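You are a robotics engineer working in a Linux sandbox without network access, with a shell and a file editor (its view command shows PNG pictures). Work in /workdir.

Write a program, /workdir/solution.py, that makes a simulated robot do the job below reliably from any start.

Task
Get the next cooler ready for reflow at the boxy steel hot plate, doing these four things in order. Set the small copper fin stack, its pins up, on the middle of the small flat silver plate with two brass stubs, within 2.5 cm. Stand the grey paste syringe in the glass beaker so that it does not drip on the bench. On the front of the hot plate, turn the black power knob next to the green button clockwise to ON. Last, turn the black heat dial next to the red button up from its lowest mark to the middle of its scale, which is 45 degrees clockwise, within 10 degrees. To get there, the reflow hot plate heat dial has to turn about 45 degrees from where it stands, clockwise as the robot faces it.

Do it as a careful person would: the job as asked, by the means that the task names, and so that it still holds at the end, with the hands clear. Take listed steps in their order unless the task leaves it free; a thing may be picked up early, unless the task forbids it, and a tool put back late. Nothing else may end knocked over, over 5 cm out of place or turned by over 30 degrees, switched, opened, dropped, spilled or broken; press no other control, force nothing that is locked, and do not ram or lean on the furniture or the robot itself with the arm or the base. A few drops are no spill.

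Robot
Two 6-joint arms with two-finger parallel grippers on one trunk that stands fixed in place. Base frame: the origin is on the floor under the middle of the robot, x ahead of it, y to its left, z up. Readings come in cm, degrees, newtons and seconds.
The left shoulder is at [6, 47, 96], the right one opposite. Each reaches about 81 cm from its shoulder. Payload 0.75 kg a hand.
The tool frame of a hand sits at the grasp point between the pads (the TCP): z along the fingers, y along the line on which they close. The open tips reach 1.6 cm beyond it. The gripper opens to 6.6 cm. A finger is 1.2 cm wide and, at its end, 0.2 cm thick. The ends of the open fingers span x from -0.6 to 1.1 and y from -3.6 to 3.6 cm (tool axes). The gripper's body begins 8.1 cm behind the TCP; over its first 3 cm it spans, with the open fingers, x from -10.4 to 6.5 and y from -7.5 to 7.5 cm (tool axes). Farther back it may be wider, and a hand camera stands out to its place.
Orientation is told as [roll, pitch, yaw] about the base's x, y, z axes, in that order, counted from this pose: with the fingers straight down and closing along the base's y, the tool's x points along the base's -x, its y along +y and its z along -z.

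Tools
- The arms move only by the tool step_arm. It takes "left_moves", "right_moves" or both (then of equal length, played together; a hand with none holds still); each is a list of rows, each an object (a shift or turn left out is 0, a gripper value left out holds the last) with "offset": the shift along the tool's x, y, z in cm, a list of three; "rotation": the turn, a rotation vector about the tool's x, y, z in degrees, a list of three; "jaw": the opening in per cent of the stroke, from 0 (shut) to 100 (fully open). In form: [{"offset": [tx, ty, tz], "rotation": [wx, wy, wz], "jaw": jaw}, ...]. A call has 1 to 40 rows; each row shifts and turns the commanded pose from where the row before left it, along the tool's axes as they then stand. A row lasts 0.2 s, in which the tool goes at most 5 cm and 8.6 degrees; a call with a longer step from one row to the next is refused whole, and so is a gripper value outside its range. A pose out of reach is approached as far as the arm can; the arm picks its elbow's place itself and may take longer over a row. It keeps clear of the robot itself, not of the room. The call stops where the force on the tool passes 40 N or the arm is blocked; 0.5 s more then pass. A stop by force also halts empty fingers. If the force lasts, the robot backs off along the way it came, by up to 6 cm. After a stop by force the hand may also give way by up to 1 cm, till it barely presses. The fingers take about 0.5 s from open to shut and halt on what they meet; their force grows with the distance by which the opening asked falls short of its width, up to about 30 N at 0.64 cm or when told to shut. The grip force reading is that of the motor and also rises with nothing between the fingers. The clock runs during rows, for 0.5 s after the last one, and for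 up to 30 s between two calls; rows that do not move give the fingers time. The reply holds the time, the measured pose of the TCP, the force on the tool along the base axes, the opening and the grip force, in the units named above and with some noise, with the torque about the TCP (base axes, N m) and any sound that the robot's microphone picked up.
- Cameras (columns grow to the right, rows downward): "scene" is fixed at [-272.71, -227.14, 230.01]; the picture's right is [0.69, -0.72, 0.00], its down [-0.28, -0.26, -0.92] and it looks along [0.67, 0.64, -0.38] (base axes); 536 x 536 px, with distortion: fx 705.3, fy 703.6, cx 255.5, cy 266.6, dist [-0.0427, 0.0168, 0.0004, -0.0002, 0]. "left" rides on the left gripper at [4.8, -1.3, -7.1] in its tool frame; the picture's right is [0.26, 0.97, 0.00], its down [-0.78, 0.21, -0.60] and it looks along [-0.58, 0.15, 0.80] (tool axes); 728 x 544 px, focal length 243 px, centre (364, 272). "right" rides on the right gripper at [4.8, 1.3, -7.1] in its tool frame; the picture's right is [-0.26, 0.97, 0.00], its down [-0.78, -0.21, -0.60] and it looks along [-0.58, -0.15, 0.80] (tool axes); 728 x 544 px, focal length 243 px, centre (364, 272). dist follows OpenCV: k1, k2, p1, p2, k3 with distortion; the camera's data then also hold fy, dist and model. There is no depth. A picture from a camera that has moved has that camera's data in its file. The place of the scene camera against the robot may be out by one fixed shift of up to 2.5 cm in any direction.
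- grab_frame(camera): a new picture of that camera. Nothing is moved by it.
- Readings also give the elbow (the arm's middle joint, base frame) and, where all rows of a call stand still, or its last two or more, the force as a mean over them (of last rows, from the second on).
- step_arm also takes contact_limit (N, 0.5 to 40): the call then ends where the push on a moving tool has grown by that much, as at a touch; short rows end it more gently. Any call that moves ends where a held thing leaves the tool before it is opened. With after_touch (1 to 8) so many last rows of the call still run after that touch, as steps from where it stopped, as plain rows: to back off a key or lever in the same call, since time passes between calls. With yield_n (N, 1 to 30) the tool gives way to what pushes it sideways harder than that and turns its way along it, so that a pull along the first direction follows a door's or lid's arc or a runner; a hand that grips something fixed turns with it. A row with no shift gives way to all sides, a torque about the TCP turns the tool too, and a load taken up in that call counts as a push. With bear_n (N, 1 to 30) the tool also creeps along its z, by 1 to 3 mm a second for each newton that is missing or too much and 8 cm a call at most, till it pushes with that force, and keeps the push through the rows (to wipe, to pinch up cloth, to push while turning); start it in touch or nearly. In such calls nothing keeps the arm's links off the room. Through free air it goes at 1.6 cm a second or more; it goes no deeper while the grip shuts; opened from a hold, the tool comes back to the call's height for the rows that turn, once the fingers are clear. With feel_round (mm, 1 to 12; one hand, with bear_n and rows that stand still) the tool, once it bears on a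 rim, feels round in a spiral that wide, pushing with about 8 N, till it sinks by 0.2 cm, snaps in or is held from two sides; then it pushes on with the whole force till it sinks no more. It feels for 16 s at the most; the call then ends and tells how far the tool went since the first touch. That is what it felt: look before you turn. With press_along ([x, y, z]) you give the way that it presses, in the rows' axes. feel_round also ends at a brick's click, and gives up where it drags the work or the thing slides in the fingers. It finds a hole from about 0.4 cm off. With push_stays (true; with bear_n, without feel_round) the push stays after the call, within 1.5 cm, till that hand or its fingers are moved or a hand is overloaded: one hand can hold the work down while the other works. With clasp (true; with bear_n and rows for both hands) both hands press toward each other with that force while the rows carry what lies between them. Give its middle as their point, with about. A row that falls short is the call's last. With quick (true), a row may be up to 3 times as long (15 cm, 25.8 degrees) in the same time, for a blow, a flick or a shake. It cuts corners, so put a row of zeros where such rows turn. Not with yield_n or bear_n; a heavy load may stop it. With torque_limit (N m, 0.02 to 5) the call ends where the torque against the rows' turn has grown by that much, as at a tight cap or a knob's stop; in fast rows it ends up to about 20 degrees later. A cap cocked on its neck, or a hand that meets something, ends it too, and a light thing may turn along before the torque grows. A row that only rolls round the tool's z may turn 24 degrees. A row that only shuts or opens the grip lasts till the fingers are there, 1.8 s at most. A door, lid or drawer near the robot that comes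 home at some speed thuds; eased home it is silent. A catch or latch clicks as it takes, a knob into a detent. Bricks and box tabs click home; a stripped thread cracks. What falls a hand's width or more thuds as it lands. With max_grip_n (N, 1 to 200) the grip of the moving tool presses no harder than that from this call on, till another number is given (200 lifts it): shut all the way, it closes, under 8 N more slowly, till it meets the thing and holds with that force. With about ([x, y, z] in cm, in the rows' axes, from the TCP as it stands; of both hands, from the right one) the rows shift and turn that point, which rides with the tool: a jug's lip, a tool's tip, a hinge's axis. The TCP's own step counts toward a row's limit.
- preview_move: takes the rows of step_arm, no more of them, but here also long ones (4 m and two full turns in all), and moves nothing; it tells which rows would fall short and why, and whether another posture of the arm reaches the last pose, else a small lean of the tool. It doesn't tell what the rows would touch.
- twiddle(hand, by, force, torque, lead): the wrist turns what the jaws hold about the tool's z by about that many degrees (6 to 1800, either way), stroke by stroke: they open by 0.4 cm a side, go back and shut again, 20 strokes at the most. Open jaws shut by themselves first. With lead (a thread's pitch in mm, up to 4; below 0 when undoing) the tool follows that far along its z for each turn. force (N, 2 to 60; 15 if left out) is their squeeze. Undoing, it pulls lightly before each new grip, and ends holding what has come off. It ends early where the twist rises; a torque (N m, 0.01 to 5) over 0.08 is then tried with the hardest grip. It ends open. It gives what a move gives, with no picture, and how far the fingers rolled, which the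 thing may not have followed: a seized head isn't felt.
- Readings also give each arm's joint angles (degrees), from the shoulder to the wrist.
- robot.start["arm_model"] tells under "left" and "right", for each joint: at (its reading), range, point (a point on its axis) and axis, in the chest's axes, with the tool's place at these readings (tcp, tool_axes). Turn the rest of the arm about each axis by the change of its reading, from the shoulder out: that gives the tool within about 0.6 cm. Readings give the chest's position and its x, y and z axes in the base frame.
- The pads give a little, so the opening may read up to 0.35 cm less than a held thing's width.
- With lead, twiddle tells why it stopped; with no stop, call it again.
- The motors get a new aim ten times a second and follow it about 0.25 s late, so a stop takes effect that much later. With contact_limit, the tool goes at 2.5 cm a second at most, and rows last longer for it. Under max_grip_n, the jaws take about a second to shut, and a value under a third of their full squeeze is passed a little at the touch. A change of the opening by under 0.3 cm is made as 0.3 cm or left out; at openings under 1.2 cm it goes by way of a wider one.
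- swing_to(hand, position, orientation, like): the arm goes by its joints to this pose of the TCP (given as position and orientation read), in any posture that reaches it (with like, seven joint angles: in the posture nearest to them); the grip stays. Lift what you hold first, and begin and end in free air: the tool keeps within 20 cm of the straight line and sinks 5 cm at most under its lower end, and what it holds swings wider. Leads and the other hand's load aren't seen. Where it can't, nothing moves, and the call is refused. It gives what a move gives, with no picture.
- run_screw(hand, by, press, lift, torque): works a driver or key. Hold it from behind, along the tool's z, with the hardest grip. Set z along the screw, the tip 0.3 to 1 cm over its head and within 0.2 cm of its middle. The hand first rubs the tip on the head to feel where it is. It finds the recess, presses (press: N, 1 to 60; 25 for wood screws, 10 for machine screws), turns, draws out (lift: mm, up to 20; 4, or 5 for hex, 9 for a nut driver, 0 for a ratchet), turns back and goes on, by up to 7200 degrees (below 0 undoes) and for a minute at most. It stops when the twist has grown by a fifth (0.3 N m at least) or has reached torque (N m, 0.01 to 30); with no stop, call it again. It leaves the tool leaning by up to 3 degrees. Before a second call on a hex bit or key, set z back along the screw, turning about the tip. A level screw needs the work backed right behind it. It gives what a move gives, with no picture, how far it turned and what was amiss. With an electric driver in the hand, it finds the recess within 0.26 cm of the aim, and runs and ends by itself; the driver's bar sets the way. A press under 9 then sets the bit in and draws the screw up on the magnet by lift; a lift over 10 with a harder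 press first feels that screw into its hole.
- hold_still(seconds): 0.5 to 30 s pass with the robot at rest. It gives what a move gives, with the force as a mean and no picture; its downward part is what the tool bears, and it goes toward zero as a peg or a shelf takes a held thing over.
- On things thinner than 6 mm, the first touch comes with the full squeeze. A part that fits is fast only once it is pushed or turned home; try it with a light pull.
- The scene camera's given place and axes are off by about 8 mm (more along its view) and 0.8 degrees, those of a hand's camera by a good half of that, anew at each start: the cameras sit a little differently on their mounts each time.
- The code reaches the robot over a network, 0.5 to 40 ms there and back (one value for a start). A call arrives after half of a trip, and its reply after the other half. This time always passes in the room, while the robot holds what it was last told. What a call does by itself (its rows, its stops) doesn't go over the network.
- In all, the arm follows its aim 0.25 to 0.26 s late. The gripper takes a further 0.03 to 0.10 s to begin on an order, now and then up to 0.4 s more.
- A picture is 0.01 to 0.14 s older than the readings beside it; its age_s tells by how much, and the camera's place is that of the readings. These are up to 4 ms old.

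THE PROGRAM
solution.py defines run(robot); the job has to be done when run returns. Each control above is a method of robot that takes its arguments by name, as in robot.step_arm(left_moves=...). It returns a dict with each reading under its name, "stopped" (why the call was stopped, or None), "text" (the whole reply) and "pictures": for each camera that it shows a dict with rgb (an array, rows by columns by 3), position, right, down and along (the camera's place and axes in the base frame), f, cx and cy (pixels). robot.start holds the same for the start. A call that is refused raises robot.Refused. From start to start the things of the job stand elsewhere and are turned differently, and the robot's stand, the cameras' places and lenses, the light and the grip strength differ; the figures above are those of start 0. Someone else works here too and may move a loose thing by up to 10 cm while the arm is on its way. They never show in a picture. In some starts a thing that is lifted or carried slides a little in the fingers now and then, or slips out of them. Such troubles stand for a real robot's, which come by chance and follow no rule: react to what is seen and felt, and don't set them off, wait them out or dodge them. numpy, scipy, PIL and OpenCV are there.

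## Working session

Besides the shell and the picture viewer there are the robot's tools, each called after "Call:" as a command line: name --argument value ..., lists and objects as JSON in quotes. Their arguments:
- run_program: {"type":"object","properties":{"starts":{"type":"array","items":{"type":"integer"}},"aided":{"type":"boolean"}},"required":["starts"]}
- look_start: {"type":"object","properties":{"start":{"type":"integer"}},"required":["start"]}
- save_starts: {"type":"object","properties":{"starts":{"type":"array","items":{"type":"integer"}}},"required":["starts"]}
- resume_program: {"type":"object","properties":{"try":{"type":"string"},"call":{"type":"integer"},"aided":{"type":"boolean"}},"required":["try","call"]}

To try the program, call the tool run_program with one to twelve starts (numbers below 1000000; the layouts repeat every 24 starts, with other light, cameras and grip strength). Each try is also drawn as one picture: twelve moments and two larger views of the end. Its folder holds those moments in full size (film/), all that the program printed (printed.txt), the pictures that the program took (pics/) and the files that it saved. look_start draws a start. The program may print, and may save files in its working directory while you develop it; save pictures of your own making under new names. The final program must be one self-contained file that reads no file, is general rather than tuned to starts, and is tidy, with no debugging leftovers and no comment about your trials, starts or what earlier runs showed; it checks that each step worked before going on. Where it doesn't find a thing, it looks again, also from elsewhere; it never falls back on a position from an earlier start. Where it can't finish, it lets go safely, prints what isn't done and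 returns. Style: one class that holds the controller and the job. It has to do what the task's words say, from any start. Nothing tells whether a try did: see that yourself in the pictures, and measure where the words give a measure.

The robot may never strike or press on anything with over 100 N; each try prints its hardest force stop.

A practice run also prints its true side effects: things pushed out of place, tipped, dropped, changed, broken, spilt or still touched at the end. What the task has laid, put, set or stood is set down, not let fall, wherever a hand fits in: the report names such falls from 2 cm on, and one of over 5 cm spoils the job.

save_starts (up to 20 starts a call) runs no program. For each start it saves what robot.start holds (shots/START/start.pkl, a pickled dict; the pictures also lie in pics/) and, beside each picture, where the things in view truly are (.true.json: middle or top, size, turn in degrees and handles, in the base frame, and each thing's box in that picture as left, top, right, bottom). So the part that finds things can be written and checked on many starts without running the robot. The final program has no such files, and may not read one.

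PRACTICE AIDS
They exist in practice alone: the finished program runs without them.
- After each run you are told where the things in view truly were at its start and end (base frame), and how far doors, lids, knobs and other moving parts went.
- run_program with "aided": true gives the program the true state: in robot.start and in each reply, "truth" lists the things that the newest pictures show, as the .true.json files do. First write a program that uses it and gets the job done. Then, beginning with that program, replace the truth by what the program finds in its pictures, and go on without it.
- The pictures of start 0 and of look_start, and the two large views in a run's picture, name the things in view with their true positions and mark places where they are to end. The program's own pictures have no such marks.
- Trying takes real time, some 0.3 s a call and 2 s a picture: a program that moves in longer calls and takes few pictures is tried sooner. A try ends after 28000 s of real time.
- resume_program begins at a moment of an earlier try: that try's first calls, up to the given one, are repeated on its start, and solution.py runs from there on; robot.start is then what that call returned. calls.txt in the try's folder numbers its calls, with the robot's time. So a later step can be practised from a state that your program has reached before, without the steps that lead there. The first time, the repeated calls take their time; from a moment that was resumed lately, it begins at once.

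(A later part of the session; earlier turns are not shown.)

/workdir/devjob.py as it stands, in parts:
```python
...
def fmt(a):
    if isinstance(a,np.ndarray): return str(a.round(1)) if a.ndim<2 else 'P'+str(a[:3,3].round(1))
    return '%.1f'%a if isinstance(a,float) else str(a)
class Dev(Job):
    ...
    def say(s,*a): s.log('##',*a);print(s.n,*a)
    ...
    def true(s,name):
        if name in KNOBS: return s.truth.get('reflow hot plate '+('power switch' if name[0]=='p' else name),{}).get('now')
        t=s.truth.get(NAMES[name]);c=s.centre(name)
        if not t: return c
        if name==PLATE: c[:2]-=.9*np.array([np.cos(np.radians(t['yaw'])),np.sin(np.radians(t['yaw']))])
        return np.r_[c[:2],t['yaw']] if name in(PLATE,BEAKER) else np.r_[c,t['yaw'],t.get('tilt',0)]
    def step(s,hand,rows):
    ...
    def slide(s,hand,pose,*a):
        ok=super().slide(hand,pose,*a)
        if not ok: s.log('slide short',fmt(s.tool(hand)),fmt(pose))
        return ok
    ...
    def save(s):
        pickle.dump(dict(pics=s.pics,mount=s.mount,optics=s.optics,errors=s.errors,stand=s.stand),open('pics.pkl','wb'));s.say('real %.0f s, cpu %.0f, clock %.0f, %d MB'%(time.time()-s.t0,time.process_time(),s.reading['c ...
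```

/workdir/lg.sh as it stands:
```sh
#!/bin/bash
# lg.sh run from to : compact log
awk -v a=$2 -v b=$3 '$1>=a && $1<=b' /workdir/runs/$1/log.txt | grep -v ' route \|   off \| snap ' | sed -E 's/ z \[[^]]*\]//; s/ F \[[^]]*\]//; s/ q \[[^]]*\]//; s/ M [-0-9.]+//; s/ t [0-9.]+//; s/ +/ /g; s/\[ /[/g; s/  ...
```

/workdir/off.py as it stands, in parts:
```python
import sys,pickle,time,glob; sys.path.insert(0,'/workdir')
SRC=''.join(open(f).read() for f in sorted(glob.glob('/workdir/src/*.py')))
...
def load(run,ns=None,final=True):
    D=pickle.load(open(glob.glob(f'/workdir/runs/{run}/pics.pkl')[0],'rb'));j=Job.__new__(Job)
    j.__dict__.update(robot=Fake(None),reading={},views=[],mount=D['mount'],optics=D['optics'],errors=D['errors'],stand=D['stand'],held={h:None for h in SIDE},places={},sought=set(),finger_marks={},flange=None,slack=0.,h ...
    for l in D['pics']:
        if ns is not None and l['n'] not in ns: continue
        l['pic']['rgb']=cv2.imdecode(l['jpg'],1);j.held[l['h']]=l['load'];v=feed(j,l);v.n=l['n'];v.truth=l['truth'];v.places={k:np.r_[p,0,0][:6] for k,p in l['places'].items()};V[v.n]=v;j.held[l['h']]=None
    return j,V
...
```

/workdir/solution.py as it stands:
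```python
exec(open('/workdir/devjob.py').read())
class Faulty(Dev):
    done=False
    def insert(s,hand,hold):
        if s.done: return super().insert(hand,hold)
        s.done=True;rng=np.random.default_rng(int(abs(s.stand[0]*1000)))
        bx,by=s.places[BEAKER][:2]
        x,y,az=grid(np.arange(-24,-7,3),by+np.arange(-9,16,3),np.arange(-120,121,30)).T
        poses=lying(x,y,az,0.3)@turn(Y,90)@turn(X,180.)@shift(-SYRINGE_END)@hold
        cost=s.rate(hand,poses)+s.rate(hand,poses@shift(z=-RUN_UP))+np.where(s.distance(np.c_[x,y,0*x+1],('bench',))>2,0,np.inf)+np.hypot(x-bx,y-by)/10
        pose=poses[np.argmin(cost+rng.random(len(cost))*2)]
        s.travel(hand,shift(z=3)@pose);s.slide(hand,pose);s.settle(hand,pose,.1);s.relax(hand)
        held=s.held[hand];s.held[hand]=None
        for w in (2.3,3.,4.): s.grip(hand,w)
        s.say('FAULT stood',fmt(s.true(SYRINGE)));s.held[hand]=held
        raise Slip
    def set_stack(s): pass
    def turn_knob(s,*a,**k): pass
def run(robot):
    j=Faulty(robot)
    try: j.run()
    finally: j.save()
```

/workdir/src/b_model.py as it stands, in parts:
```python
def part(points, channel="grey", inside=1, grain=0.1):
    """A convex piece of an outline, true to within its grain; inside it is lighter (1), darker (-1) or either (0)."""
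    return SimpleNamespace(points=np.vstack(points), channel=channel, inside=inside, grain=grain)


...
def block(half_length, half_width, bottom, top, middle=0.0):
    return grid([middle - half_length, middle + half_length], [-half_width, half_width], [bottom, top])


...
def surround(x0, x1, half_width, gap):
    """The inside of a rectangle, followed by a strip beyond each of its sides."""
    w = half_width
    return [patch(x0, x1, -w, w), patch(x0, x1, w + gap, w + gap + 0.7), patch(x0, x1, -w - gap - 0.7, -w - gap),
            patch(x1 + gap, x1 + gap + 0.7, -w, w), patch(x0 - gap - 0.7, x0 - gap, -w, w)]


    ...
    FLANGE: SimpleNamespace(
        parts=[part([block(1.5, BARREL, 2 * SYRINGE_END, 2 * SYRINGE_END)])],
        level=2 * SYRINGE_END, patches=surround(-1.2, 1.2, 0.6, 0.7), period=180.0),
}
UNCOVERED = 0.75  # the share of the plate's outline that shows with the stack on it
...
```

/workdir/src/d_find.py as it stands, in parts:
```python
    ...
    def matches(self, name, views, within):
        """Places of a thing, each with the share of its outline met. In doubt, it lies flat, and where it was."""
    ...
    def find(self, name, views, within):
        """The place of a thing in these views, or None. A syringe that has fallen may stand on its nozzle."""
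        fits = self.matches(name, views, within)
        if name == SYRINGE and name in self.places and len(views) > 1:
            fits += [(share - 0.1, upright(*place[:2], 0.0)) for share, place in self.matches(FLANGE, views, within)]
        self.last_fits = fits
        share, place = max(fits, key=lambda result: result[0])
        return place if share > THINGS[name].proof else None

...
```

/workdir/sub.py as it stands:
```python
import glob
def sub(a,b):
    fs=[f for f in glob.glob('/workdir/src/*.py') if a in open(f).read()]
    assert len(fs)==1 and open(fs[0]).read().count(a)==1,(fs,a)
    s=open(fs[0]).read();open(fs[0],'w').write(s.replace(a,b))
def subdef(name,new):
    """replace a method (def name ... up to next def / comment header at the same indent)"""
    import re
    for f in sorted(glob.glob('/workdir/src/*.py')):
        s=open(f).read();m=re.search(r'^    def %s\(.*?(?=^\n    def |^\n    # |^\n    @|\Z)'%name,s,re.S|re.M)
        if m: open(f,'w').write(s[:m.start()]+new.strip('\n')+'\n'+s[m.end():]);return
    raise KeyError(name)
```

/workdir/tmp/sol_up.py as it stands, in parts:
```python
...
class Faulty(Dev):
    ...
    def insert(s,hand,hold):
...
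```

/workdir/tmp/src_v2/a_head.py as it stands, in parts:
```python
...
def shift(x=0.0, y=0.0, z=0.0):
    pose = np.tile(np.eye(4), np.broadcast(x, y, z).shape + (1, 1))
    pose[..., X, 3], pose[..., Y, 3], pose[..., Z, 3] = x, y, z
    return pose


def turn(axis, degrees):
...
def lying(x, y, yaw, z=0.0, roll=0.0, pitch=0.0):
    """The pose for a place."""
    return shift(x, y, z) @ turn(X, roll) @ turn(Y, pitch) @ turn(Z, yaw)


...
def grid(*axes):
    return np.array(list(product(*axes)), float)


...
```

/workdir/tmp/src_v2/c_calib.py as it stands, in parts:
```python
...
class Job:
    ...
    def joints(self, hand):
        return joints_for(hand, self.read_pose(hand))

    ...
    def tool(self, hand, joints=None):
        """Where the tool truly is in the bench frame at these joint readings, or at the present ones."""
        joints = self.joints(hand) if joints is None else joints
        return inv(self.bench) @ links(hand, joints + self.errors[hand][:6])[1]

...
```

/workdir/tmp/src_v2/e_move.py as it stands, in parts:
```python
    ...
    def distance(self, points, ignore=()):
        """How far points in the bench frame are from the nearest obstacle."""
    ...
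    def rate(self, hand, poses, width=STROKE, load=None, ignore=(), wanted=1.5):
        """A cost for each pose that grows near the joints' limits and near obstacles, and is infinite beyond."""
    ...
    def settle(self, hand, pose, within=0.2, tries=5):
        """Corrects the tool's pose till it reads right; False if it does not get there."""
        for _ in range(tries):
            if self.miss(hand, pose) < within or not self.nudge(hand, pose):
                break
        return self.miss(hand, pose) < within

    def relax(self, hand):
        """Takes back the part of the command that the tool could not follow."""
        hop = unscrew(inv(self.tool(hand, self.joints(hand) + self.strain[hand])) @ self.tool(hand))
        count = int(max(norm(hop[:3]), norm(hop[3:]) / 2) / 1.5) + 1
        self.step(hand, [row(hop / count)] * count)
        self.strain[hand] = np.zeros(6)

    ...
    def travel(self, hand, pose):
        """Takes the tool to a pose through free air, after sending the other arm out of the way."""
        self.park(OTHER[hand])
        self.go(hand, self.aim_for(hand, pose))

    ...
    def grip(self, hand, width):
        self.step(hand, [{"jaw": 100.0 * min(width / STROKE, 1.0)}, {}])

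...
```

```bash
cd /workdir && cat > tmp/e92.py <<'E'
import sys;sys.path.insert(0,'/workdir')
from sub import *
sub('''        parts=[part([block(1.5, BARREL, 2 * SYRINGE_END, 2 * SYRINGE_END)])],
        level=2 * SYRINGE_END, patches=surround(-1.2, 1.2, 0.6, 0.7), period=180.0),
''','''        parts=[part([block(1.75, BARREL, 2 * SYRINGE_END - 0.2, 2 * SYRINGE_END)])],
        level=2 * SYRINGE_END, patches=surround(-1.45, 1.45, 0.6, 0.7), period=180.0),
''')
sub("(share - 0.1, upright","(share - 0.2, upright")
E
python3 tmp/e92.py; cat > tmp/t60.py <<'E'
import sys;sys.path.insert(0,'/workdir')
from off import *
for run in ['029_start76','029_start77','029_start82','029_start90','029_start94','029_start95','025_start24','025_start52','024_start27','024_start39']:
    j,V=load(run);vs=[v for v in V.values() if SYRINGE in v.places or v.n<46]
    j.places={}
    top=[]
    for a,b in zip(vs,vs[1:]):
        s,p=max(j.matches(FLANGE,[a,b],np.inf),key=lambda f:f[0])
        top.append((round(float(s),2),a.n,b.n,str(p[:2].round())))
    print(run,len(top),sorted(top)[-3:])
E
python3 tmp/t60.py
```

```text
029_start76 22 [(0.58, 30, 33, '[ -7. -15.]'), (0.59, 100, 103, '[-25.  -6.]'), (0.74, 103, 118, '[-25.   0.]')]
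029_start77 20 [(0.64, 33, 36, '[-12.  -6.]'), (0.64, 57, 60, '[-7. 15.]'), (0.73, 49, 53, '[-17.  12.]')]
029_start82 17 [(0.65, 80, 84, '[ -8. -13.]'), (0.68, 8, 11, '[-18.  -4.]'), (0.68, 66, 80, '[-15.   8.]')]
029_start90 20 [(0.75, 52, 56, '[-20.  13.]'), (0.76, 42, 49, '[-8.  9.]'), (0.78, 95, 98, '[  8. -18.]')]
029_start94 21 [(0.6, 114, 118, '[ -4. -30.]'), (0.72, 49, 65, '[-13.   2.]'), (0.74, 76, 92, '[-18.   9.]')]
029_start95 24 [(0.68, 60, 81, '[-19.  -2.]'), (0.69, 57, 60, '[-6. 15.]'), (0.76, 30, 33, '[ -4. -31.]')]
025_start24 28 [(0.8, 190, 194, '[-15.  28.]'), (0.83, 5, 8, '[-26.  17.]'), (0.84, 154, 170, '[-17.  26.]')]
025_start52 22 [(0.61, 27, 30, '[  2. -19.]'), (0.64, 30, 33, '[ -8. -15.]'), (0.71, 33, 36, '[ -4. -29.]')]
024_start27 30 [(0.64, 159, 163, '[ -3. -29.]'), (0.66, 86, 104, '[-17.   9.]'), (0.72, 118, 121, '[-9. 13.]')]
024_start39 32 [(0.73, 30, 33, '[ -6. -26.]'), (0.74, 14, 17, '[-14.   7.]'), (0.81, 124, 137, '[-23.  16.]')]
```

```bash
cd /workdir && cat > tmp/sol_up.py <<'E'
exec(open('/workdir/devjob.py').read())
K=int(os.getcwd().split('start')[-1]) if 'start' in os.getcwd() else 0
class Faulty(Dev):
    done=False;late=False
    def insert(s,hand,hold):
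        if s.done or not UP(K): return super().insert(hand,hold)
        s.done=True;rng=np.random.default_rng(K)
        bx,by=s.places[BEAKER][:2]
        x,y,az=grid(np.arange(-24,-7,3),by+np.arange(-9,16,3),np.arange(-120,121,30)).T
        poses=lying(x,y,az,0.3)@turn(Y,90)@turn(X,180.)@shift(-SYRINGE_END)@hold
        cost=s.rate(hand,poses)+s.rate(hand,poses@shift(z=-RUN_UP))+np.where((s.distance(np.c_[x,y,0*x+1],('bench',))>1.3)&(y>by-4),0,np.inf)+np.hypot(x-bx,y-by)/10
        pose=poses[np.argmin(cost+rng.random(len(cost))*2)]
        s.travel(hand,shift(z=3)@pose);s.slide(hand,pose);s.settle(hand,pose,.1);s.relax(hand)
        held=s.held[hand];s.held[hand]=None
        for w in (2.3,3.,4.): s.grip(hand,w)
        s.say('FAULT stood',fmt(s.true(SYRINGE)));s.held[hand]=held
        raise Slip
    def hover(s,hand,hold):
        s.late=not s.done;s.done=True
        return super().hover(hand,hold)
    def drive(s,hand,path,pace,**k):
        if s.late and s.held[hand] is not None:
            s.late=False;P=np.array([s.joints(hand),*path]);run=np.r_[0,np.cumsum(abs(np.diff(P,axis=0)).max(1))];u=run[-1]*np.random.default_rng(K).uniform(.35,.95)
            super().drive(hand,[*P[1:][run[1:]<u],np.array([np.interp(u,run,c) for c in P.T])],pace);s.say('FAULT late',round(u/run[-1],2),fmt(s.tool(hand)),fmt(s.true(SYRINGE)))
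            s.robot.step_arm(**{hand+'_moves':[{'jaw':50},{}]});s.n+=1;s.step(hand,[{'jaw':0},{},{}])
        return super().drive(hand,path,pace,**k)
    def set_stack(s): pass
    def turn_knob(s,*a,**k): pass
UP=lambda k:k in(29,28,45)
def run(robot):
    j=Faulty(robot)
    try: j.run()
    finally: j.save()
E
cp tmp/sol_up.py solution.py
```

```text
(no output)
```

Call:
run_program --starts '[29,28,45,26,33,42,47]' --aided true

```text
start 29: the program ran to its end; ended at 350 s after 161 calls; force stops 0; side effects: none; picture: runs/033_start29/film.png
truly, at the start (base frame, cm): pasted fin stack middle [47.8, -6.9, 86.1], turned 97.0 degrees; dull cold plate middle [48.7, 16.9, 85.7], turned 161.0 degrees; paste syringe middle [34.7, 4.1, 85.9], turned -118.0 degrees; glass beaker middle [33.9, -8.7, 89.7], turned -59.0 degrees; reflow hot plate power switch middle [56.8, 4.8, 89.8], turned to 0.0 degrees (shut 0.0, open 90.0); reflow hot plate heat dial middle [56.8, -15.8, 91.0], turned to 0.0 degrees (shut 0.0, open 90.0); reflow hot plate stop button middle [57.3, -8.4, 89.8], slid to -0.0 (shut 0.0, open 0.4); reflow hot plate start button middle [57.3, -2.8, 89.8], slid to -0.0 (shut 0.0, open 0.4); contact thermometer middle [50.8, -28.6, 86.2], turned 70.0 degrees
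truly, at the end (base frame, cm): pasted fin stack middle [47.8, -6.9, 86.1], turned 97.0 degrees; dull cold plate middle [48.7, 16.9, 85.7], turned 161.0 degrees; paste syringe middle [34.4, -8.1, 90.7], turned -85.0 degrees; glass beaker middle [33.9, -8.7, 89.7], turned -59.0 degrees; reflow hot plate power switch middle [56.8, 4.8, 89.8], turned to 0.0 degrees (shut 0.0, open 90.0); reflow hot plate heat dial middle [56.8, -15.8, 91.0], turned to 0.0 degrees (shut 0.0, open 90.0); new filter cartridge middle [45.0, 52.0, 87.0], turned -87.0 degrees; fume extractor filter door middle [63.2, 49.5, 100.6], turned to 0.0 degrees (shut 0.0, open 110.0); contact thermometer middle [50.8, -28.6, 86.2], turned 70.0 degrees; fume extractor power switch middle [62.8, 56.0, 91.0], turned to 0.0 degrees (shut 0.0, open 90.0)
truly, parts that move: reflow hot plate power switch turns from 0 (shut) to 90 (open) degrees: 0 at the start, 0 to 0 on the way, 0 at the end; reflow hot plate heat dial turns from 0 (shut) to 90 (open) degrees: 0 at the start, 0 to 0 on the way, 0 at the end; reflow hot plate stop button slides from 0 (shut) to 4 (open) mm: -0 at the start, -0 to -0 on the way, -0 at the end; reflow hot plate start button slides from 0 (shut) to 4 (open) mm: -0 at the start, -0 to -0 on the way, -0 at the end; fume extractor filter door turns from 0 (shut) to 110 (open) degrees: 0 at the start, 0 to 0 on the way, 0 at the end; fume extractor power switch turns from 0 (shut) to 90 (open) degrees: 0 at the start, 0 to 0 on the way, 0 at the end; soldering bench solder drawer slides from 0 (shut) to 384 (open) mm: 0 at the start, 0 to 0 on the way, 0 at the end
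50 plan syringe left 84 None 2.8
53 moved syringe [-23.3   9.7   0.9] [-23.2  15.5   0.9] hand P[-20.8  13.9   7.3]
60 plan syringe left 84 None 2.8
90 FAULT stood [-21.1   1.9   5.3 -90.   90. ]
90 SLIP syringe P[-21.    2.8   9.2]
The syringe has slipped from the left hand.
97 fell to [-21.1   1.9   5.3 -90.   90. ]
105 flange None 0.03 true [-21.1   1.9   5.3 -90.   90. ]
112 flange None 0.04 true [-21.1   1.9   5.3 -90.   90. ]
119 find syringe 2 [-22.    2.   90.    5.3 -90.   90. ] true [-21.1   1.9   5.3 -90.   90. ] 0.71
119 plan syringe left 84 None 2.8
160 flange [-23.8  -2.9  10.7] 0.55 true [-23.5  -3.1   5.7 -85.   90. ]
161 real 506 s, cpu 128, clock 350, 314 MB

start 28: the program ran to its end; ended at 330 s after 154 calls; force stops 0; side effects: none; picture: runs/033_start28/film.png
truly, at the start (base frame, cm): pasted fin stack middle [53.9, 0.1, 86.1], turned 15.0 degrees; dull cold plate middle [38.3, 13.7, 85.7], turned -132.0 degrees; paste syringe middle [37.4, -3.3, 85.9], turned -79.0 degrees; glass beaker middle [45.0, -9.6, 89.7], turned 90.0 degrees; reflow hot plate power switch middle [56.8, 14.8, 89.8], turned to 0.0 degrees (shut 0.0, open 90.0); reflow hot plate heat dial middle [56.8, -5.8, 91.0], turned to 0.0 degrees (shut 0.0, open 90.0); reflow hot plate start button middle [57.3, 7.2, 89.8], slid to -0.0 (shut 0.0, open 0.4); contact thermometer middle [42.5, -26.5, 86.2], turned 70.0 degrees; reflow hot plate stop button middle [57.3, 1.6, 89.8], slid to -0.0 (shut 0.0, open 0.4)
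truly, at the end (base frame, cm): pasted fin stack middle [53.9, 0.1, 86.1], turned 15.0 degrees; dull cold plate middle [38.3, 13.7, 85.7], turned -132.0 degrees; paste syringe middle [45.1, -9.7, 90.7], turned 90.0 degrees; glass beaker middle [45.0, -9.6, 89.7], turned 90.0 degrees; reflow hot plate power switch middle [56.8, 14.8, 89.8], turned to 0.0 degrees (shut 0.0, open 90.0); reflow hot plate heat dial middle [56.8, -5.8, 91.0], turned to 0.0 degrees (shut 0.0, open 90.0); contact thermometer middle [42.5, -26.5, 86.2], turned 70.0 degrees; new filter cartridge middle [45.0, 62.0, 87.0], turned -87.0 degrees; fume extractor filter door middle [63.2, 59.5, 100.6], turned to 0.0 degrees (shut 0.0, open 110.0)
truly, parts that move: reflow hot plate power switch turns from 0 (shut) to 90 (open) degrees: 0 at the start, 0 to 0 on the way, 0 at the end; reflow hot plate heat dial turns from 0 (shut) to 90 (open) degrees: 0 at the start, 0 to 0 on the way, 0 at the end; reflow hot plate start button slides from 0 (shut) to 4 (open) mm: -0 at the start, -0 to -0 on the way, -0 at the end; reflow hot plate stop button slides from 0 (shut) to 4 (open) mm: -0 at the start, -0 to -0 on the way, -0 at the end; fume extractor filter door turns from 0 (shut) to 110 (open) degrees: 0 at the start, 0 to 0 on the way, 0 at the end; soldering bench solder drawer slides from 0 (shut) to 384 (open) mm: 0 at the start, 0 to 0 on the way, 0 at the end
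50 plan syringe right 58 None 3.4
83 FAULT stood [-23.5 -17.7   5.3  31.   90. ]
83 SLIP syringe P[-23.2 -18.4   9.5]
The syringe has slipped from the right hand.
89 fell to [-23.5 -17.7   5.3  31.   90. ]
97 flange None 0.05 true [-23.5 -17.7   5.3  31.   90. ]
103 flange None 0.11 true [-23.5 -17.7   5.3  31.   90. ]
110 find syringe 2 [-24.4 -17.6  90.    5.3 -90.   90. ] true [-23.5 -17.7   5.3  31.   90. ] 0.80
110 plan syringe right 84 None 2.8
153 flange [-11.9 -14.6  10.7] 0.62 true [-12.8 -14.7   5.7  90.   90. ]
154 real 477 s, cpu 121, clock 330, 289 MB

start 45: the program ran to its end; ended at 176 s after 93 calls; force stops 0; side effects: none; picture: runs/033_start45/film.png
truly, at the start (base frame, cm): pasted fin stack middle [57.2, -7.8, 86.1], turned 151.0 degrees; dull cold plate middle [46.2, 10.1, 85.7], turned 151.0 degrees; paste syringe middle [38.5, -16.6, 85.9], turned 144.0 degrees; glass beaker middle [52.2, -22.1, 89.7], turned -168.0 degrees; force stand middle [-143.1, -22.8, 97.5], turned -90.0 degrees; reflow hot plate power switch middle [61.8, -0.2, 89.8], turned to 0.0 degrees (shut 0.0, open 90.0); reflow hot plate heat dial middle [61.8, -20.8, 91.0], turned to 0.0 degrees (shut 0.0, open 90.0); contact thermometer middle [47.5, -40.1, 86.2], turned 70.0 degrees; reflow hot plate stop button middle [62.3, -13.4, 89.8], slid to -0.0 (shut 0.0, open 0.4); reflow hot plate start button middle [62.3, -7.8, 89.8], slid to -0.0 (shut 0.0, open 0.4)
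truly, at the end (base frame, cm): pasted fin stack middle [57.2, -7.8, 86.1], turned 151.0 degrees; dull cold plate middle [46.2, 10.1, 85.7], turned 151.0 degrees; paste syringe middle [39.9, -16.2, 85.9], turned 121.0 degrees; glass beaker middle [52.2, -22.1, 89.7], turned -168.0 degrees; force stand middle [-143.1, -22.8, 97.5], turned -90.0 degrees; reflow hot plate power switch middle [61.8, -0.2, 89.8], turned to 0.0 degrees (shut 0.0, open 90.0); reflow hot plate heat dial middle [61.8, -20.8, 91.0], turned to 0.0 degrees (shut 0.0, open 90.0); contact thermometer middle [47.5, -40.1, 86.2], turned 70.0 degrees; new filter cartridge middle [50.0, 47.0, 87.0], turned -87.0 degrees; fume extractor filter door middle [68.2, 44.5, 100.6], turned to 0.0 degrees (shut 0.0, open 110.0)
truly, parts that move: reflow hot plate power switch turns from 0 (shut) to 90 (open) degrees: 0 at the start, 0 to 0 on the way, 0 at the end; reflow hot plate heat dial turns from 0 (shut) to 90 (open) degrees: 0 at the start, 0 to 0 on the way, 0 at the end; reflow hot plate stop button slides from 0 (shut) to 4 (open) mm: -0 at the start, -0 to -0 on the way, -0 at the end; reflow hot plate start button slides from 0 (shut) to 4 (open) mm: -0 at the start, -0 to -0 on the way, -0 at the end; fume extractor filter door turns from 0 (shut) to 110 (open) degrees: 0 at the start, 0 to 0 on the way, 0 at the end; fume extractor power switch turns from 0 (shut) to 90 (open) degrees: 0 at the start, 0 to 0 on the way, 0 at the end; soldering bench solder drawer slides from 0 (shut) to 384 (open) mm: 0 at the start, 0 to 0 on the way, 0 at the end; soldering bench fins drawer slides from 0 (shut) to 384 (open) mm: 0 at the start, 0 to 0 on the way, 0 at the end
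50 plan syringe right 28 None 3.6
Stopped: the rows must be a list of 1 to 40 entries. Not done: stand the syringe in the beaker; turn the power on; turn the heat dial to the middle of its scale.
93 real 269 s, cpu 55, clock 176, 254 MB

start 26: the program ran to its end; ended at 338 s after 162 calls; force stops 0; side effects: none; picture: runs/033_start26/film.png
truly, at the start (base frame, cm): pasted fin stack middle [47.8, -26.6, 86.1], turned -170.0 degrees; dull cold plate middle [43.2, 5.5, 85.7], turned -73.0 degrees; paste syringe middle [35.6, -12.7, 85.9], turned 141.0 degrees; glass beaker middle [35.0, -29.7, 89.7], turned 90.0 degrees; reflow hot plate power switch middle [56.8, -5.2, 89.8], turned to 0.0 degrees (shut 0.0, open 90.0); reflow hot plate heat dial middle [56.8, -25.8, 91.0], turned to 0.0 degrees (shut 0.0, open 90.0); contact thermometer middle [42.5, -42.1, 86.2], turned 70.0 degrees; reflow hot plate stop button middle [57.3, -18.4, 89.8], slid to -0.0 (shut 0.0, open 0.4); reflow hot plate start button middle [57.3, -12.8, 89.8], slid to -0.0 (shut 0.0, open 0.4)
truly, at the end (base frame, cm): pasted fin stack middle [47.8, -26.6, 86.1], turned -170.0 degrees; dull cold plate middle [43.2, 5.5, 85.7], turned -73.0 degrees; paste syringe middle [34.9, -29.2, 90.7], turned 97.0 degrees; glass beaker middle [34.8, -29.0, 89.7], turned 92.0 degrees; reflow hot plate power switch middle [56.8, -5.2, 89.8], turned to 0.0 degrees (shut 0.0, open 90.0); reflow hot plate heat dial middle [56.8, -25.8, 91.0], turned to 0.0 degrees (shut 0.0, open 90.0); contact thermometer middle [42.5, -42.1, 86.2], turned 70.0 degrees; new filter cartridge middle [45.0, 42.0, 87.0], turned -87.0 degrees; fume extractor filter door middle [63.2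, 39.5, 100.6], turned to 0.0 degrees (shut 0.0, open 110.0); unbrazed chamber middle [44.1, 68.5, 85.2], turned -85.0 degrees; fume extractor power switch middle [62.8, 46.0, 91.0], turned to 0.0 degrees (shut 0.0, open 90.0)
truly, parts that move: reflow hot plate power switch turns from 0 (shut) to 90 (open) degrees: 0 at the start, 0 to 0 on the way, 0 at the end; reflow hot plate heat dial turns from 0 (shut) to 90 (open) degrees: 0 at the start, 0 to 0 on the way, 0 at the end; reflow hot plate stop button slides from 0 (shut) to 4 (open) mm: -0 at the start, -0 to -0 on the way, -0 at the end; reflow hot plate start button slides from 0 (shut) to 4 (open) mm: -0 at the start, -0 to -0 on the way, -0 at the end; fume extractor filter door turns from 0 (shut) to 110 (open) degrees: 0 at the start, 0 to 0 on the way, 0 at the end; fume extractor power switch turns from 0 (shut) to 90 (open) degrees: 0 at the start, 0 to 0 on the way, 0 at the end; soldering bench solder drawer slides from 0 (shut) to 384 (open) mm: 0 at the start, 0 to 0 on the way, 0 at the end
46 find syringe 14 None true [-22.3   2.3   0.9 141.    0. ] 0.56
61 plan syringe right 84 None 2.8
79 FAULT late 0.64 P[-21.5 -13.2  22.7] [-21.5 -13.3  18.8 138.   79. ]
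81 in-hand jump syringe [0.  0.  0.3] [ 6.   1.9 32.3] z 22.8
81 moved beaker [-22.9 -14.7   4.7] [-23.1 -14.    4.7] hand P[-21.6 -13.2  22.8]
81 SLIP syringe P[-21.6 -13.2  22.8]
The syringe has slipped from the right hand.
87 fell to [  -1.7  -32.     0.9 -141.    90. ]
93 flange None 0.05 true [  -1.7  -32.     0.9 -141.    90. ]
99 flange None 0.07 true [  -1.7  -32.     0.9 -141.    90. ]
105 find syringe 2 None true [  -1.7  -32.     0.9 -141.    90. ] 0.54
109 find syringe 3 None true [  -1.7  -32.     0.9 -141.    90. ] 0.42
120 plan syringe right 56 None 2.8
161 flange [-22.5 -15.1  10.7] 0.66 true [-23.  -14.2   5.7  97.   90. ]
162 real 509 s, cpu 135, clock 338, 330 MB

start 33: the program ran to its end; ended at 342 s after 154 calls; force stops 0; side effects: none; picture: runs/033_start33/film.png
truly, at the start (base frame, cm): pasted fin stack middle [54.3, 9.9, 86.1], turned -179.0 degrees; dull cold plate middle [40.1, 20.4, 85.7], turned 157.0 degrees; paste syringe middle [37.3, 12.2, 85.9], turned 5.0 degrees; glass beaker middle [43.4, -9.5, 89.7], turned -94.0 degrees; reflow hot plate power switch middle [56.8, 14.8, 89.8], turned to 0.0 degrees (shut 0.0, open 90.0); reflow hot plate heat dial middle [56.8, -5.8, 91.0], turned to 0.0 degrees (shut 0.0, open 90.0); contact thermometer middle [42.5, -26.5, 86.2], turned 70.0 degrees; reflow hot plate start button middle [57.3, 7.2, 89.8], slid to -0.0 (shut 0.0, open 0.4); reflow hot plate stop button middle [57.3, 1.6, 89.8], slid to -0.0 (shut 0.0, open 0.4)
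truly, at the end (base frame, cm): pasted fin stack middle [54.3, 9.9, 86.1], turned -179.0 degrees; dull cold plate middle [40.1, 20.4, 85.7], turned 157.0 degrees; paste syringe middle [43.0, -8.7, 90.7], turned -57.0 degrees; glass beaker middle [43.4, -9.4, 89.7], turned -94.0 degrees; reflow hot plate power switch middle [56.8, 14.8, 89.8], turned to 0.0 degrees (shut 0.0, open 90.0); reflow hot plate heat dial middle [56.8, -5.8, 91.0], turned to 0.0 degrees (shut 0.0, open 90.0); contact thermometer middle [42.5, -26.5, 86.2], turned 70.0 degrees; new filter cartridge middle [45.0, 62.0, 87.0], turned -87.0 degrees; fume extractor filter door middle [63.2, 59.5, 100.6], turned to 0.0 degrees (shut 0.0, open 110.0)
truly, parts that move: reflow hot plate power switch turns from 0 (shut) to 90 (open) degrees: 0 at the start, 0 to 0 on the way, 0 at the end; reflow hot plate heat dial turns from 0 (shut) to 90 (open) degrees: 0 at the start, 0 to 0 on the way, 0 at the end; reflow hot plate start button slides from 0 (shut) to 4 (open) mm: -0 at the start, -0 to -0 on the way, -0 at the end; reflow hot plate stop button slides from 0 (shut) to 4 (open) mm: -0 at the start, -0 to -0 on the way, -0 at the end; fume extractor filter door turns from 0 (shut) to 110 (open) degrees: 0 at the start, 0 to 0 on the way, 0 at the end; soldering bench solder drawer slides from 0 (shut) to 384 (open) mm: 0 at the start, 0 to 0 on the way, 0 at the end
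50 plan syringe left 56 None 2.8
53 moved syringe [-20.6   7.2   0.9] [-20.3  -2.1   0.9] hand P[-24.2   7.7   7.3]
60 plan syringe left 84 None 2.8
80 FAULT late 0.62 P[-17.7 -13.   22.7] [-17.5 -13.3  18.7  60.   80. ]
82 in-hand jump syringe [0.1 0.  0.2] [14.5 -6.7 11.3] z 22.5
82 SLIP syringe P[-17.7 -13.1  22.5]
The syringe has slipped from the left hand.
88 fell to [-24.5 -17.2   0.9  -9.   90. ]
95 flange None 0.04 true [-24.5 -17.2   0.9  -9.   90. ]
103 flange None 0.05 true [-24.5 -17.2   0.9  -9.   90. ]
110 plan syringe right 56 None 2.8
153 flange [-15.4 -12.1  10.7] 0.77 true [-14.9 -13.7   5.7 -57.   90. ]
154 real 490 s, cpu 128, clock 342, 320 MB

start 42: the program ran to its end; ended at 282 s after 135 calls; force stops 0; side effects: none; picture: runs/033_start42/film.png
truly, at the start (base frame, cm): pasted fin stack middle [54.2, 1.7, 86.1], turned -69.0 degrees; dull cold plate middle [39.2, 8.9, 85.7], turned 19.0 degrees; paste syringe middle [43.7, -5.6, 85.9], turned 139.0 degrees; glass beaker middle [34.0, -25.6, 89.7], turned 103.0 degrees; reflow hot plate power switch middle [56.8, 4.8, 89.8], turned to 0.0 degrees (shut 0.0, open 90.0); reflow hot plate heat dial middle [56.8, -15.8, 91.0], turned to 0.0 degrees (shut 0.0, open 90.0); reflow hot plate stop button middle [57.3, -8.4, 89.8], slid to -0.0 (shut 0.0, open 0.4); reflow hot plate start button middle [57.3, -2.8, 89.8], slid to -0.0 (shut 0.0, open 0.4); contact thermometer middle [50.1, -28.6, 86.2], turned 70.0 degrees
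truly, at the end (base frame, cm): pasted fin stack middle [54.2, 1.7, 86.1], turned -69.0 degrees; dull cold plate middle [39.2, 8.9, 85.7], turned 19.0 degrees; paste syringe middle [33.7, -25.9, 90.7], turned 81.0 degrees; glass beaker middle [34.3, -25.8, 89.7], turned 103.0 degrees; reflow hot plate power switch middle [56.8, 4.8, 89.8], turned to 0.0 degrees (shut 0.0, open 90.0); reflow hot plate heat dial middle [56.8, -15.8, 91.0], turned to 0.0 degrees (shut 0.0, open 90.0); new filter cartridge middle [45.0, 52.0, 87.0], turned -87.0 degrees; fume extractor filter door middle [63.2, 49.5, 100.6], turned to 0.0 degrees (shut 0.0, open 110.0); contact thermometer middle [50.1, -28.6, 86.2], turned 70.0 degrees; fume extractor power switch middle [62.8, 56.0, 91.0], turned to 0.0 degrees (shut 0.0, open 90.0)
truly, parts that move: reflow hot plate power switch turns from 0 (shut) to 90 (open) degrees: 0 at the start, 0 to 0 on the way, 0 at the end; reflow hot plate heat dial turns from 0 (shut) to 90 (open) degrees: 0 at the start, 0 to 0 on the way, 0 at the end; reflow hot plate stop button slides from 0 (shut) to 4 (open) mm: -0 at the start, -0 to -0 on the way, -0 at the end; reflow hot plate start button slides from 0 (shut) to 4 (open) mm: -0 at the start, -0 to -0 on the way, -0 at the end; fume extractor filter door turns from 0 (shut) to 110 (open) degrees: 0 at the start, 0 to 0 on the way, 0 at the end; soldering bench solder drawer slides from 0 (shut) to 384 (open) mm: 0 at the start, 0 to 0 on the way, 0 at the end; fume extractor power switch turns from 0 (shut) to 90 (open) degrees: 0 at the start, 0 to 0 on the way, 0 at the end; soldering bench fins drawer slides from 0 (shut) to 384 (open) mm: 0 at the start, 0 to 0 on the way, 0 at the end
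50 plan syringe right 57 None 3.4
52 moved syringe [-14.7  -1.    0.9] [-22.4  -5.8   0.9] hand P[-12.6  -4.4   7.3]
60 plan syringe right 86 None 3.3
77 in-hand jump syringe [-0.3  0.1 -0.1] [ 6.2  6.9 16.3] z 21.3
77 STOP stopped in row 13 (right hand): the held thing lef P[-17.3 -14.8  21.3]
77 SLIP syringe P[-17.3 -14.8  21.3]
The syringe has slipped from the right hand.
83 fell to [-11.3 -10.6   0.9 -80.  180. ]
89 flange None 0.03 true [-11.3 -10.6   0.9 -80.  180. ]
95 flange None 0.02 true [-11.3 -10.6   0.9 -80.  180. ]
101 plan syringe right 84 None 2.8
120 FAULT late 0.81 P[-23.5 -20.6  23.5] [-23.8 -20.1  19.5 -60.   92. ]
122 in-hand jump syringe [0.1 0.  0.3] [13.7  0.4  3.3] z 23.6
122 moved beaker [-23.9 -20.6   4.7] [-23.6 -20.8   4.7] hand P[-23.6 -20.5  23.6]
122 SLIP syringe P[-23.6 -20.5  23.6]
The syringe has slipped from the right hand.
128 fell to [-24.2 -20.9   5.7  81.   90. ]
134 flange [-24.3 -21.8  10.7] 0.67 true [-24.2 -20.9   5.7  81.   90. ]
135 real 436 s, cpu 115, clock 282, 270 MB

start 47: the program ran to its end; ended at 213 s after 94 calls; force stops 0; side effects: none; picture: runs/033_start47/film.png
truly, at the start (base frame, cm): pasted fin stack middle [50.1, -5.8, 86.1], turned 43.0 degrees; dull cold plate middle [55.1, 17.3, 85.7], turned -27.0 degrees; paste syringe middle [36.8, -2.9, 85.9], turned 36.0 degrees; glass beaker middle [40.0, -17.6, 89.7], turned 90.0 degrees; reflow hot plate power switch middle [61.8, 9.8, 89.8], turned to 0.0 degrees (shut 0.0, open 90.0); reflow hot plate heat dial middle [61.8, -10.8, 91.0], turned to 0.0 degrees (shut 0.0, open 90.0); contact thermometer middle [47.5, -30.0, 86.2], turned 70.0 degrees; reflow hot plate start button middle [62.3, 2.2, 89.8], slid to -0.0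 (shut 0.0, open 0.4); reflow hot plate stop button middle [62.3, -3.4, 89.8], slid to -0.0 (shut 0.0, open 0.4)
truly, at the end (base frame, cm): pasted fin stack middle [50.1, -5.8, 86.1], turned 43.0 degrees; dull cold plate middle [55.1, 17.3, 85.7], turned -27.0 degrees; paste syringe middle [39.9, -18.2, 90.7], turned 83.0 degrees; glass beaker middle [39.9, -17.5, 89.7], turned 89.0 degrees; reflow hot plate power switch middle [61.8, 9.8, 89.8], turned to 0.0 degrees (shut 0.0, open 90.0); reflow hot plate heat dial middle [61.8, -10.8, 91.0], turned to 0.0 degrees (shut 0.0, open 90.0); contact thermometer middle [47.5, -30.0, 86.2], turned 70.0 degrees; new filter cartridge middle [50.0, 57.0, 87.0], turned -87.0 degrees; fume extractor filter door middle [68.2, 54.5, 100.6], turned to 0.0 degrees (shut 0.0, open 110.0)
truly, parts that move: reflow hot plate power switch turns from 0 (shut) to 90 (open) degrees: 0 at the start, 0 to 0 on the way, 0 at the end; reflow hot plate heat dial turns from 0 (shut) to 90 (open) degrees: 0 at the start, 0 to 0 on the way, 0 at the end; reflow hot plate start button slides from 0 (shut) to 4 (open) mm: -0 at the start, -0 to -0 on the way, -0 at the end; reflow hot plate stop button slides from 0 (shut) to 4 (open) mm: -0 at the start, -0 to -0 on the way, -0 at the end; fume extractor filter door turns from 0 (shut) to 110 (open) degrees: 0 at the start, 0 to 0 on the way, 0 at the end; soldering bench solder drawer slides from 0 (shut) to 384 (open) mm: 0 at the start, 0 to 0 on the way, 0 at the end
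50 plan syringe right 280 None 3.7
52 moved syringe [-26.1  -2.9   0.9] [-19.9   2.8   0.9] hand P[-28.9  -4.8   8.2]
60 plan syringe right 280 None 3.7
79 FAULT late 0.8 P[-22.9 -17.7  22.4] [-23.  -17.7  19.1 -63.   75. ]
81 in-hand jump syringe [-0.1 -0.   0.1] [-12.6  -0.3   5.2] z 22.5
81 SLIP syringe P[-23.  -17.7  22.5]
The syringe has slipped from the right hand.
87 fell to [-23.  -18.2   5.7  83.   90. ]
93 flange [-22.8 -18.3  10.7] 0.69 true [-23.  -18.2   5.7  83.   90. ]
94 real 329 s, cpu 82, clock 213, 254 MB
```

```bash
cd /workdir; ./lg.sh 033_start45 66 95 | cut -c1-260; grep -n "def relax" -A40 src/*.py | cut -d- -f3- | head -70
```

```text
66 right 40 p [-22.26 -22.44 11.91] w 1.68 31.8 S [-23.3 -21. 8.2 114. 62.] inhand [-0.06 0.2 0.1]
67 right 3 p [-22.24 -22.46 11.9] w 1.68 32.0 S [-23.3 -21.1 8.2 114. 62.] inhand [-0.1 0.13 0.16]
68 right 3 p [-22.38 -22.66 11.75] w 1.68 31.8 S [-23.3 -21.4 8. 113. 63.] inhand [-0.12 0.2 0.15]
69 right 4 p [-22.56 -22.8 11.28] w 1.68 32.4 S [-23.4 -21.6 7.5 112. 64.] inhand [-0.13 0.2 0.11]
70 right 4 p [-22.65 -22.9 11.18] w 1.68 32.3 S [-23.5 -21.7 7.4 112. 64.] inhand [-0.12 0.15 0.09]
71 right 3 p [-22.7 -22.93 11.14] w 1.68 32.2 S [-23.6 -21.8 7.3 112. 64.] inhand [-0.08 0.14 0.17]
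72 right 8 p [-21.34 -25.85 8.59] w 1.68 32.6 S [-22.7 -23.8 5.3 118. 48.] inhand [-0.08 0.22 0.17]
72 slide short P[-21.3 -25.8 8.6] P[-23.6 -20.3 9.7]
73 right 23 p [-22.15 -24.92 10.01] w 1.68 32.2 S [-22.9 -23.9 6.1 111. 67.] inhand [-0.07 0.2 0.09]
74 right 13 p [-22.19 -24.92 9.96] w 1.68 32.1 S [-22.9 -23.9 6. 110. 67.] inhand [-0.02 0.23 0.08]
75 right 12 p [-22.18 -24.92 9.97] w 1.68 31.5 S [-22.9 -23.9 6. 110. 67.] inhand [-0.01 0.2 0.08]
76 right 12 p [-22.18 -24.92 9.96] w 1.68 31.7 S [-22.9 -23.9 6. 109. 67.] inhand [-0.02 0.15 0.07]
77 right 12 p [-22.23 -24.94 9.95] w 1.68 32.4 S [-22.9 -24. 6. 109. 68.] inhand [-0.07 0.2 0.11]
78 right 52 p [-22.23 -24.94 9.95] w 1.68 32.4 S [-22.9 -24. 6. 109. 68.] inhand [-0.07 0.2 0.11]
79 right 35 p [-21.27 -9.95 3.84] w 1.68 32.1 S [-23.3 -6.6 2.8 121. 3.] inhand [-0.13 -0.07 0.19]
80 right 1 p [-21.06 -9.67 3.3] w 1.68 31.9 S [-23.1 -6.3 2.3 121. 3.] inhand [-0.11 -0.06 0.15]
81 right 1 p [-20.73 -9.18 2.96] w 1.68 32.1 S [-22.7 -5.7 2. 121. 2.] inhand [-0.06 0.03 0.19]
82 right 1 p [-21.06 -9.54 2.39] w 1.68 31.8 S [-23.1 -6.1 1.4 121. 2.] inhand [-0.06 -0.05 0.21]
83 right 2 p [-20.97 -9.61 1.71] w 1.68 31.9 S [-23. -6.2 0.9 121. 0.] inhand [-0.12 -0.06 0.02]
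84 right 1 p [-20.96 -9.61 1.71] w 1.68 32.1 S [-23. -6.2 0.9 121. 0.] inhand [-0.11 -0.06 0.02]
85 right 2 p [-20.76 -9.47 1.74] w 3.5 0.1 S [-23. -6.2 0.9 121. 0.]
86 right 4 p [-21.34 -9.76 3.14] w 3.58 0.0 S [-23. -6.2 0.9 121. 0.]
87 right 1 p [-20.98 -9.23 3.75] w 3.58 0.1 S [-23. -6.2 0.9 121. 0.]
88 right 2 p [-21.15 -8.78 5.51] w 3.58 0.0 S [-23. -6.2 0.9 121. 0.]
89 right 2 p [-21.29 -8.77 7.67] w 3.58 0.1 S [-23. -6.2 0.9 121. 0.]
90 right 2 p [-21.31 -8.64 7.8] w 6.58 0.0 S [-23. -6.2 0.9 121. 0.]
91 right 1 p [-21.3 -8.63 7.84] w 6.58 0.1 S [-23. -6.2 0.9 121. 0.]
92 find syringe [92] [-23.04 -6. 120.35 0. 0. 0.] true [-23. -6.2 0.9 121. 0.] [0.73, 0.57, 0.3, 0.49, 0.33, 0.88]
93 right 15 p [-35.17 -36.34 31.93] w 6.58 0.1 S [-23. -6.2 0.9 121. 0.]
93 ## real 269 s, cpu 55, clock 176, 254 MB
src/e_move.py:104:    def relax(self, hand):
        """Takes back the part of the command that the tool could not follow."""
        hop = unscrew(inv(self.tool(hand, self.joints(hand) + self.strain[hand])) @ self.tool(hand))
        count = int(max(norm(hop[:3]), norm(hop[3:]) / 2) / 1.5) + 1
        self.step(hand, [row(hop / count)] * count)
        self.strain[hand] = np.zeros(6)

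    def slide(self, hand, pose, stride=1.2):
        """Moves the tool straight to a pose in corrected strides. If something holds it back, it gives up gently."""
        start = self.tool(hand)
        way = unscrew(inv(start) @ pose)
        count = int(max(norm(way[:3]), norm(way[3:]) / 5) / stride) + 1
        for index in range(1, count + 1):
            self.strain[hand] = np.zeros(6)
            waypoint = start @ screw(way * index / count)
            if not (self.nudge(hand, waypoint) and self.settle(hand, waypoint, 0.55, 2)):
                self.relax(hand)
                return False
        return True

    def reach_in(self, hand, pose, jaw):
        """Sets the jaws and advances along the fingers to a pose; False if it does not get there."""
        self.grip(hand, jaw)
        if self.slide(hand, pose @ shift(z=-1.0)):
            self.settle(hand, pose @ shift(z=-1.0))
            self.settle(hand, pose, tries=2)
        return self.miss(hand, pose) < 0.75

    def withdraw(self, hand, rise=0.0):
        self.slide(hand, shift(z=rise) @ self.tool(hand) @ shift(z=-RUN_UP), 2.0)
        self.grip(hand, STROKE)

    def route(self, hand, goal):
        """The best way from here to some joint readings, by way of a point over either end if need be."""
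        def detours(joints):
            pose = self.tool(hand, joints)
            options = [self.aim_for(hand, shift(-back, 0.0, rise) @ pose) for back, rise in ((0, 3), (0, 8), (5, 1.5))]
            options += [joints - [0, lean, bend, 0, 0, 0] for lean, bend in ((7, -3), (15, -8), (28, -18))]
            return [[]] + [[tuple(option)] for option in options if joint_room(option) > -3]

        @cache
```

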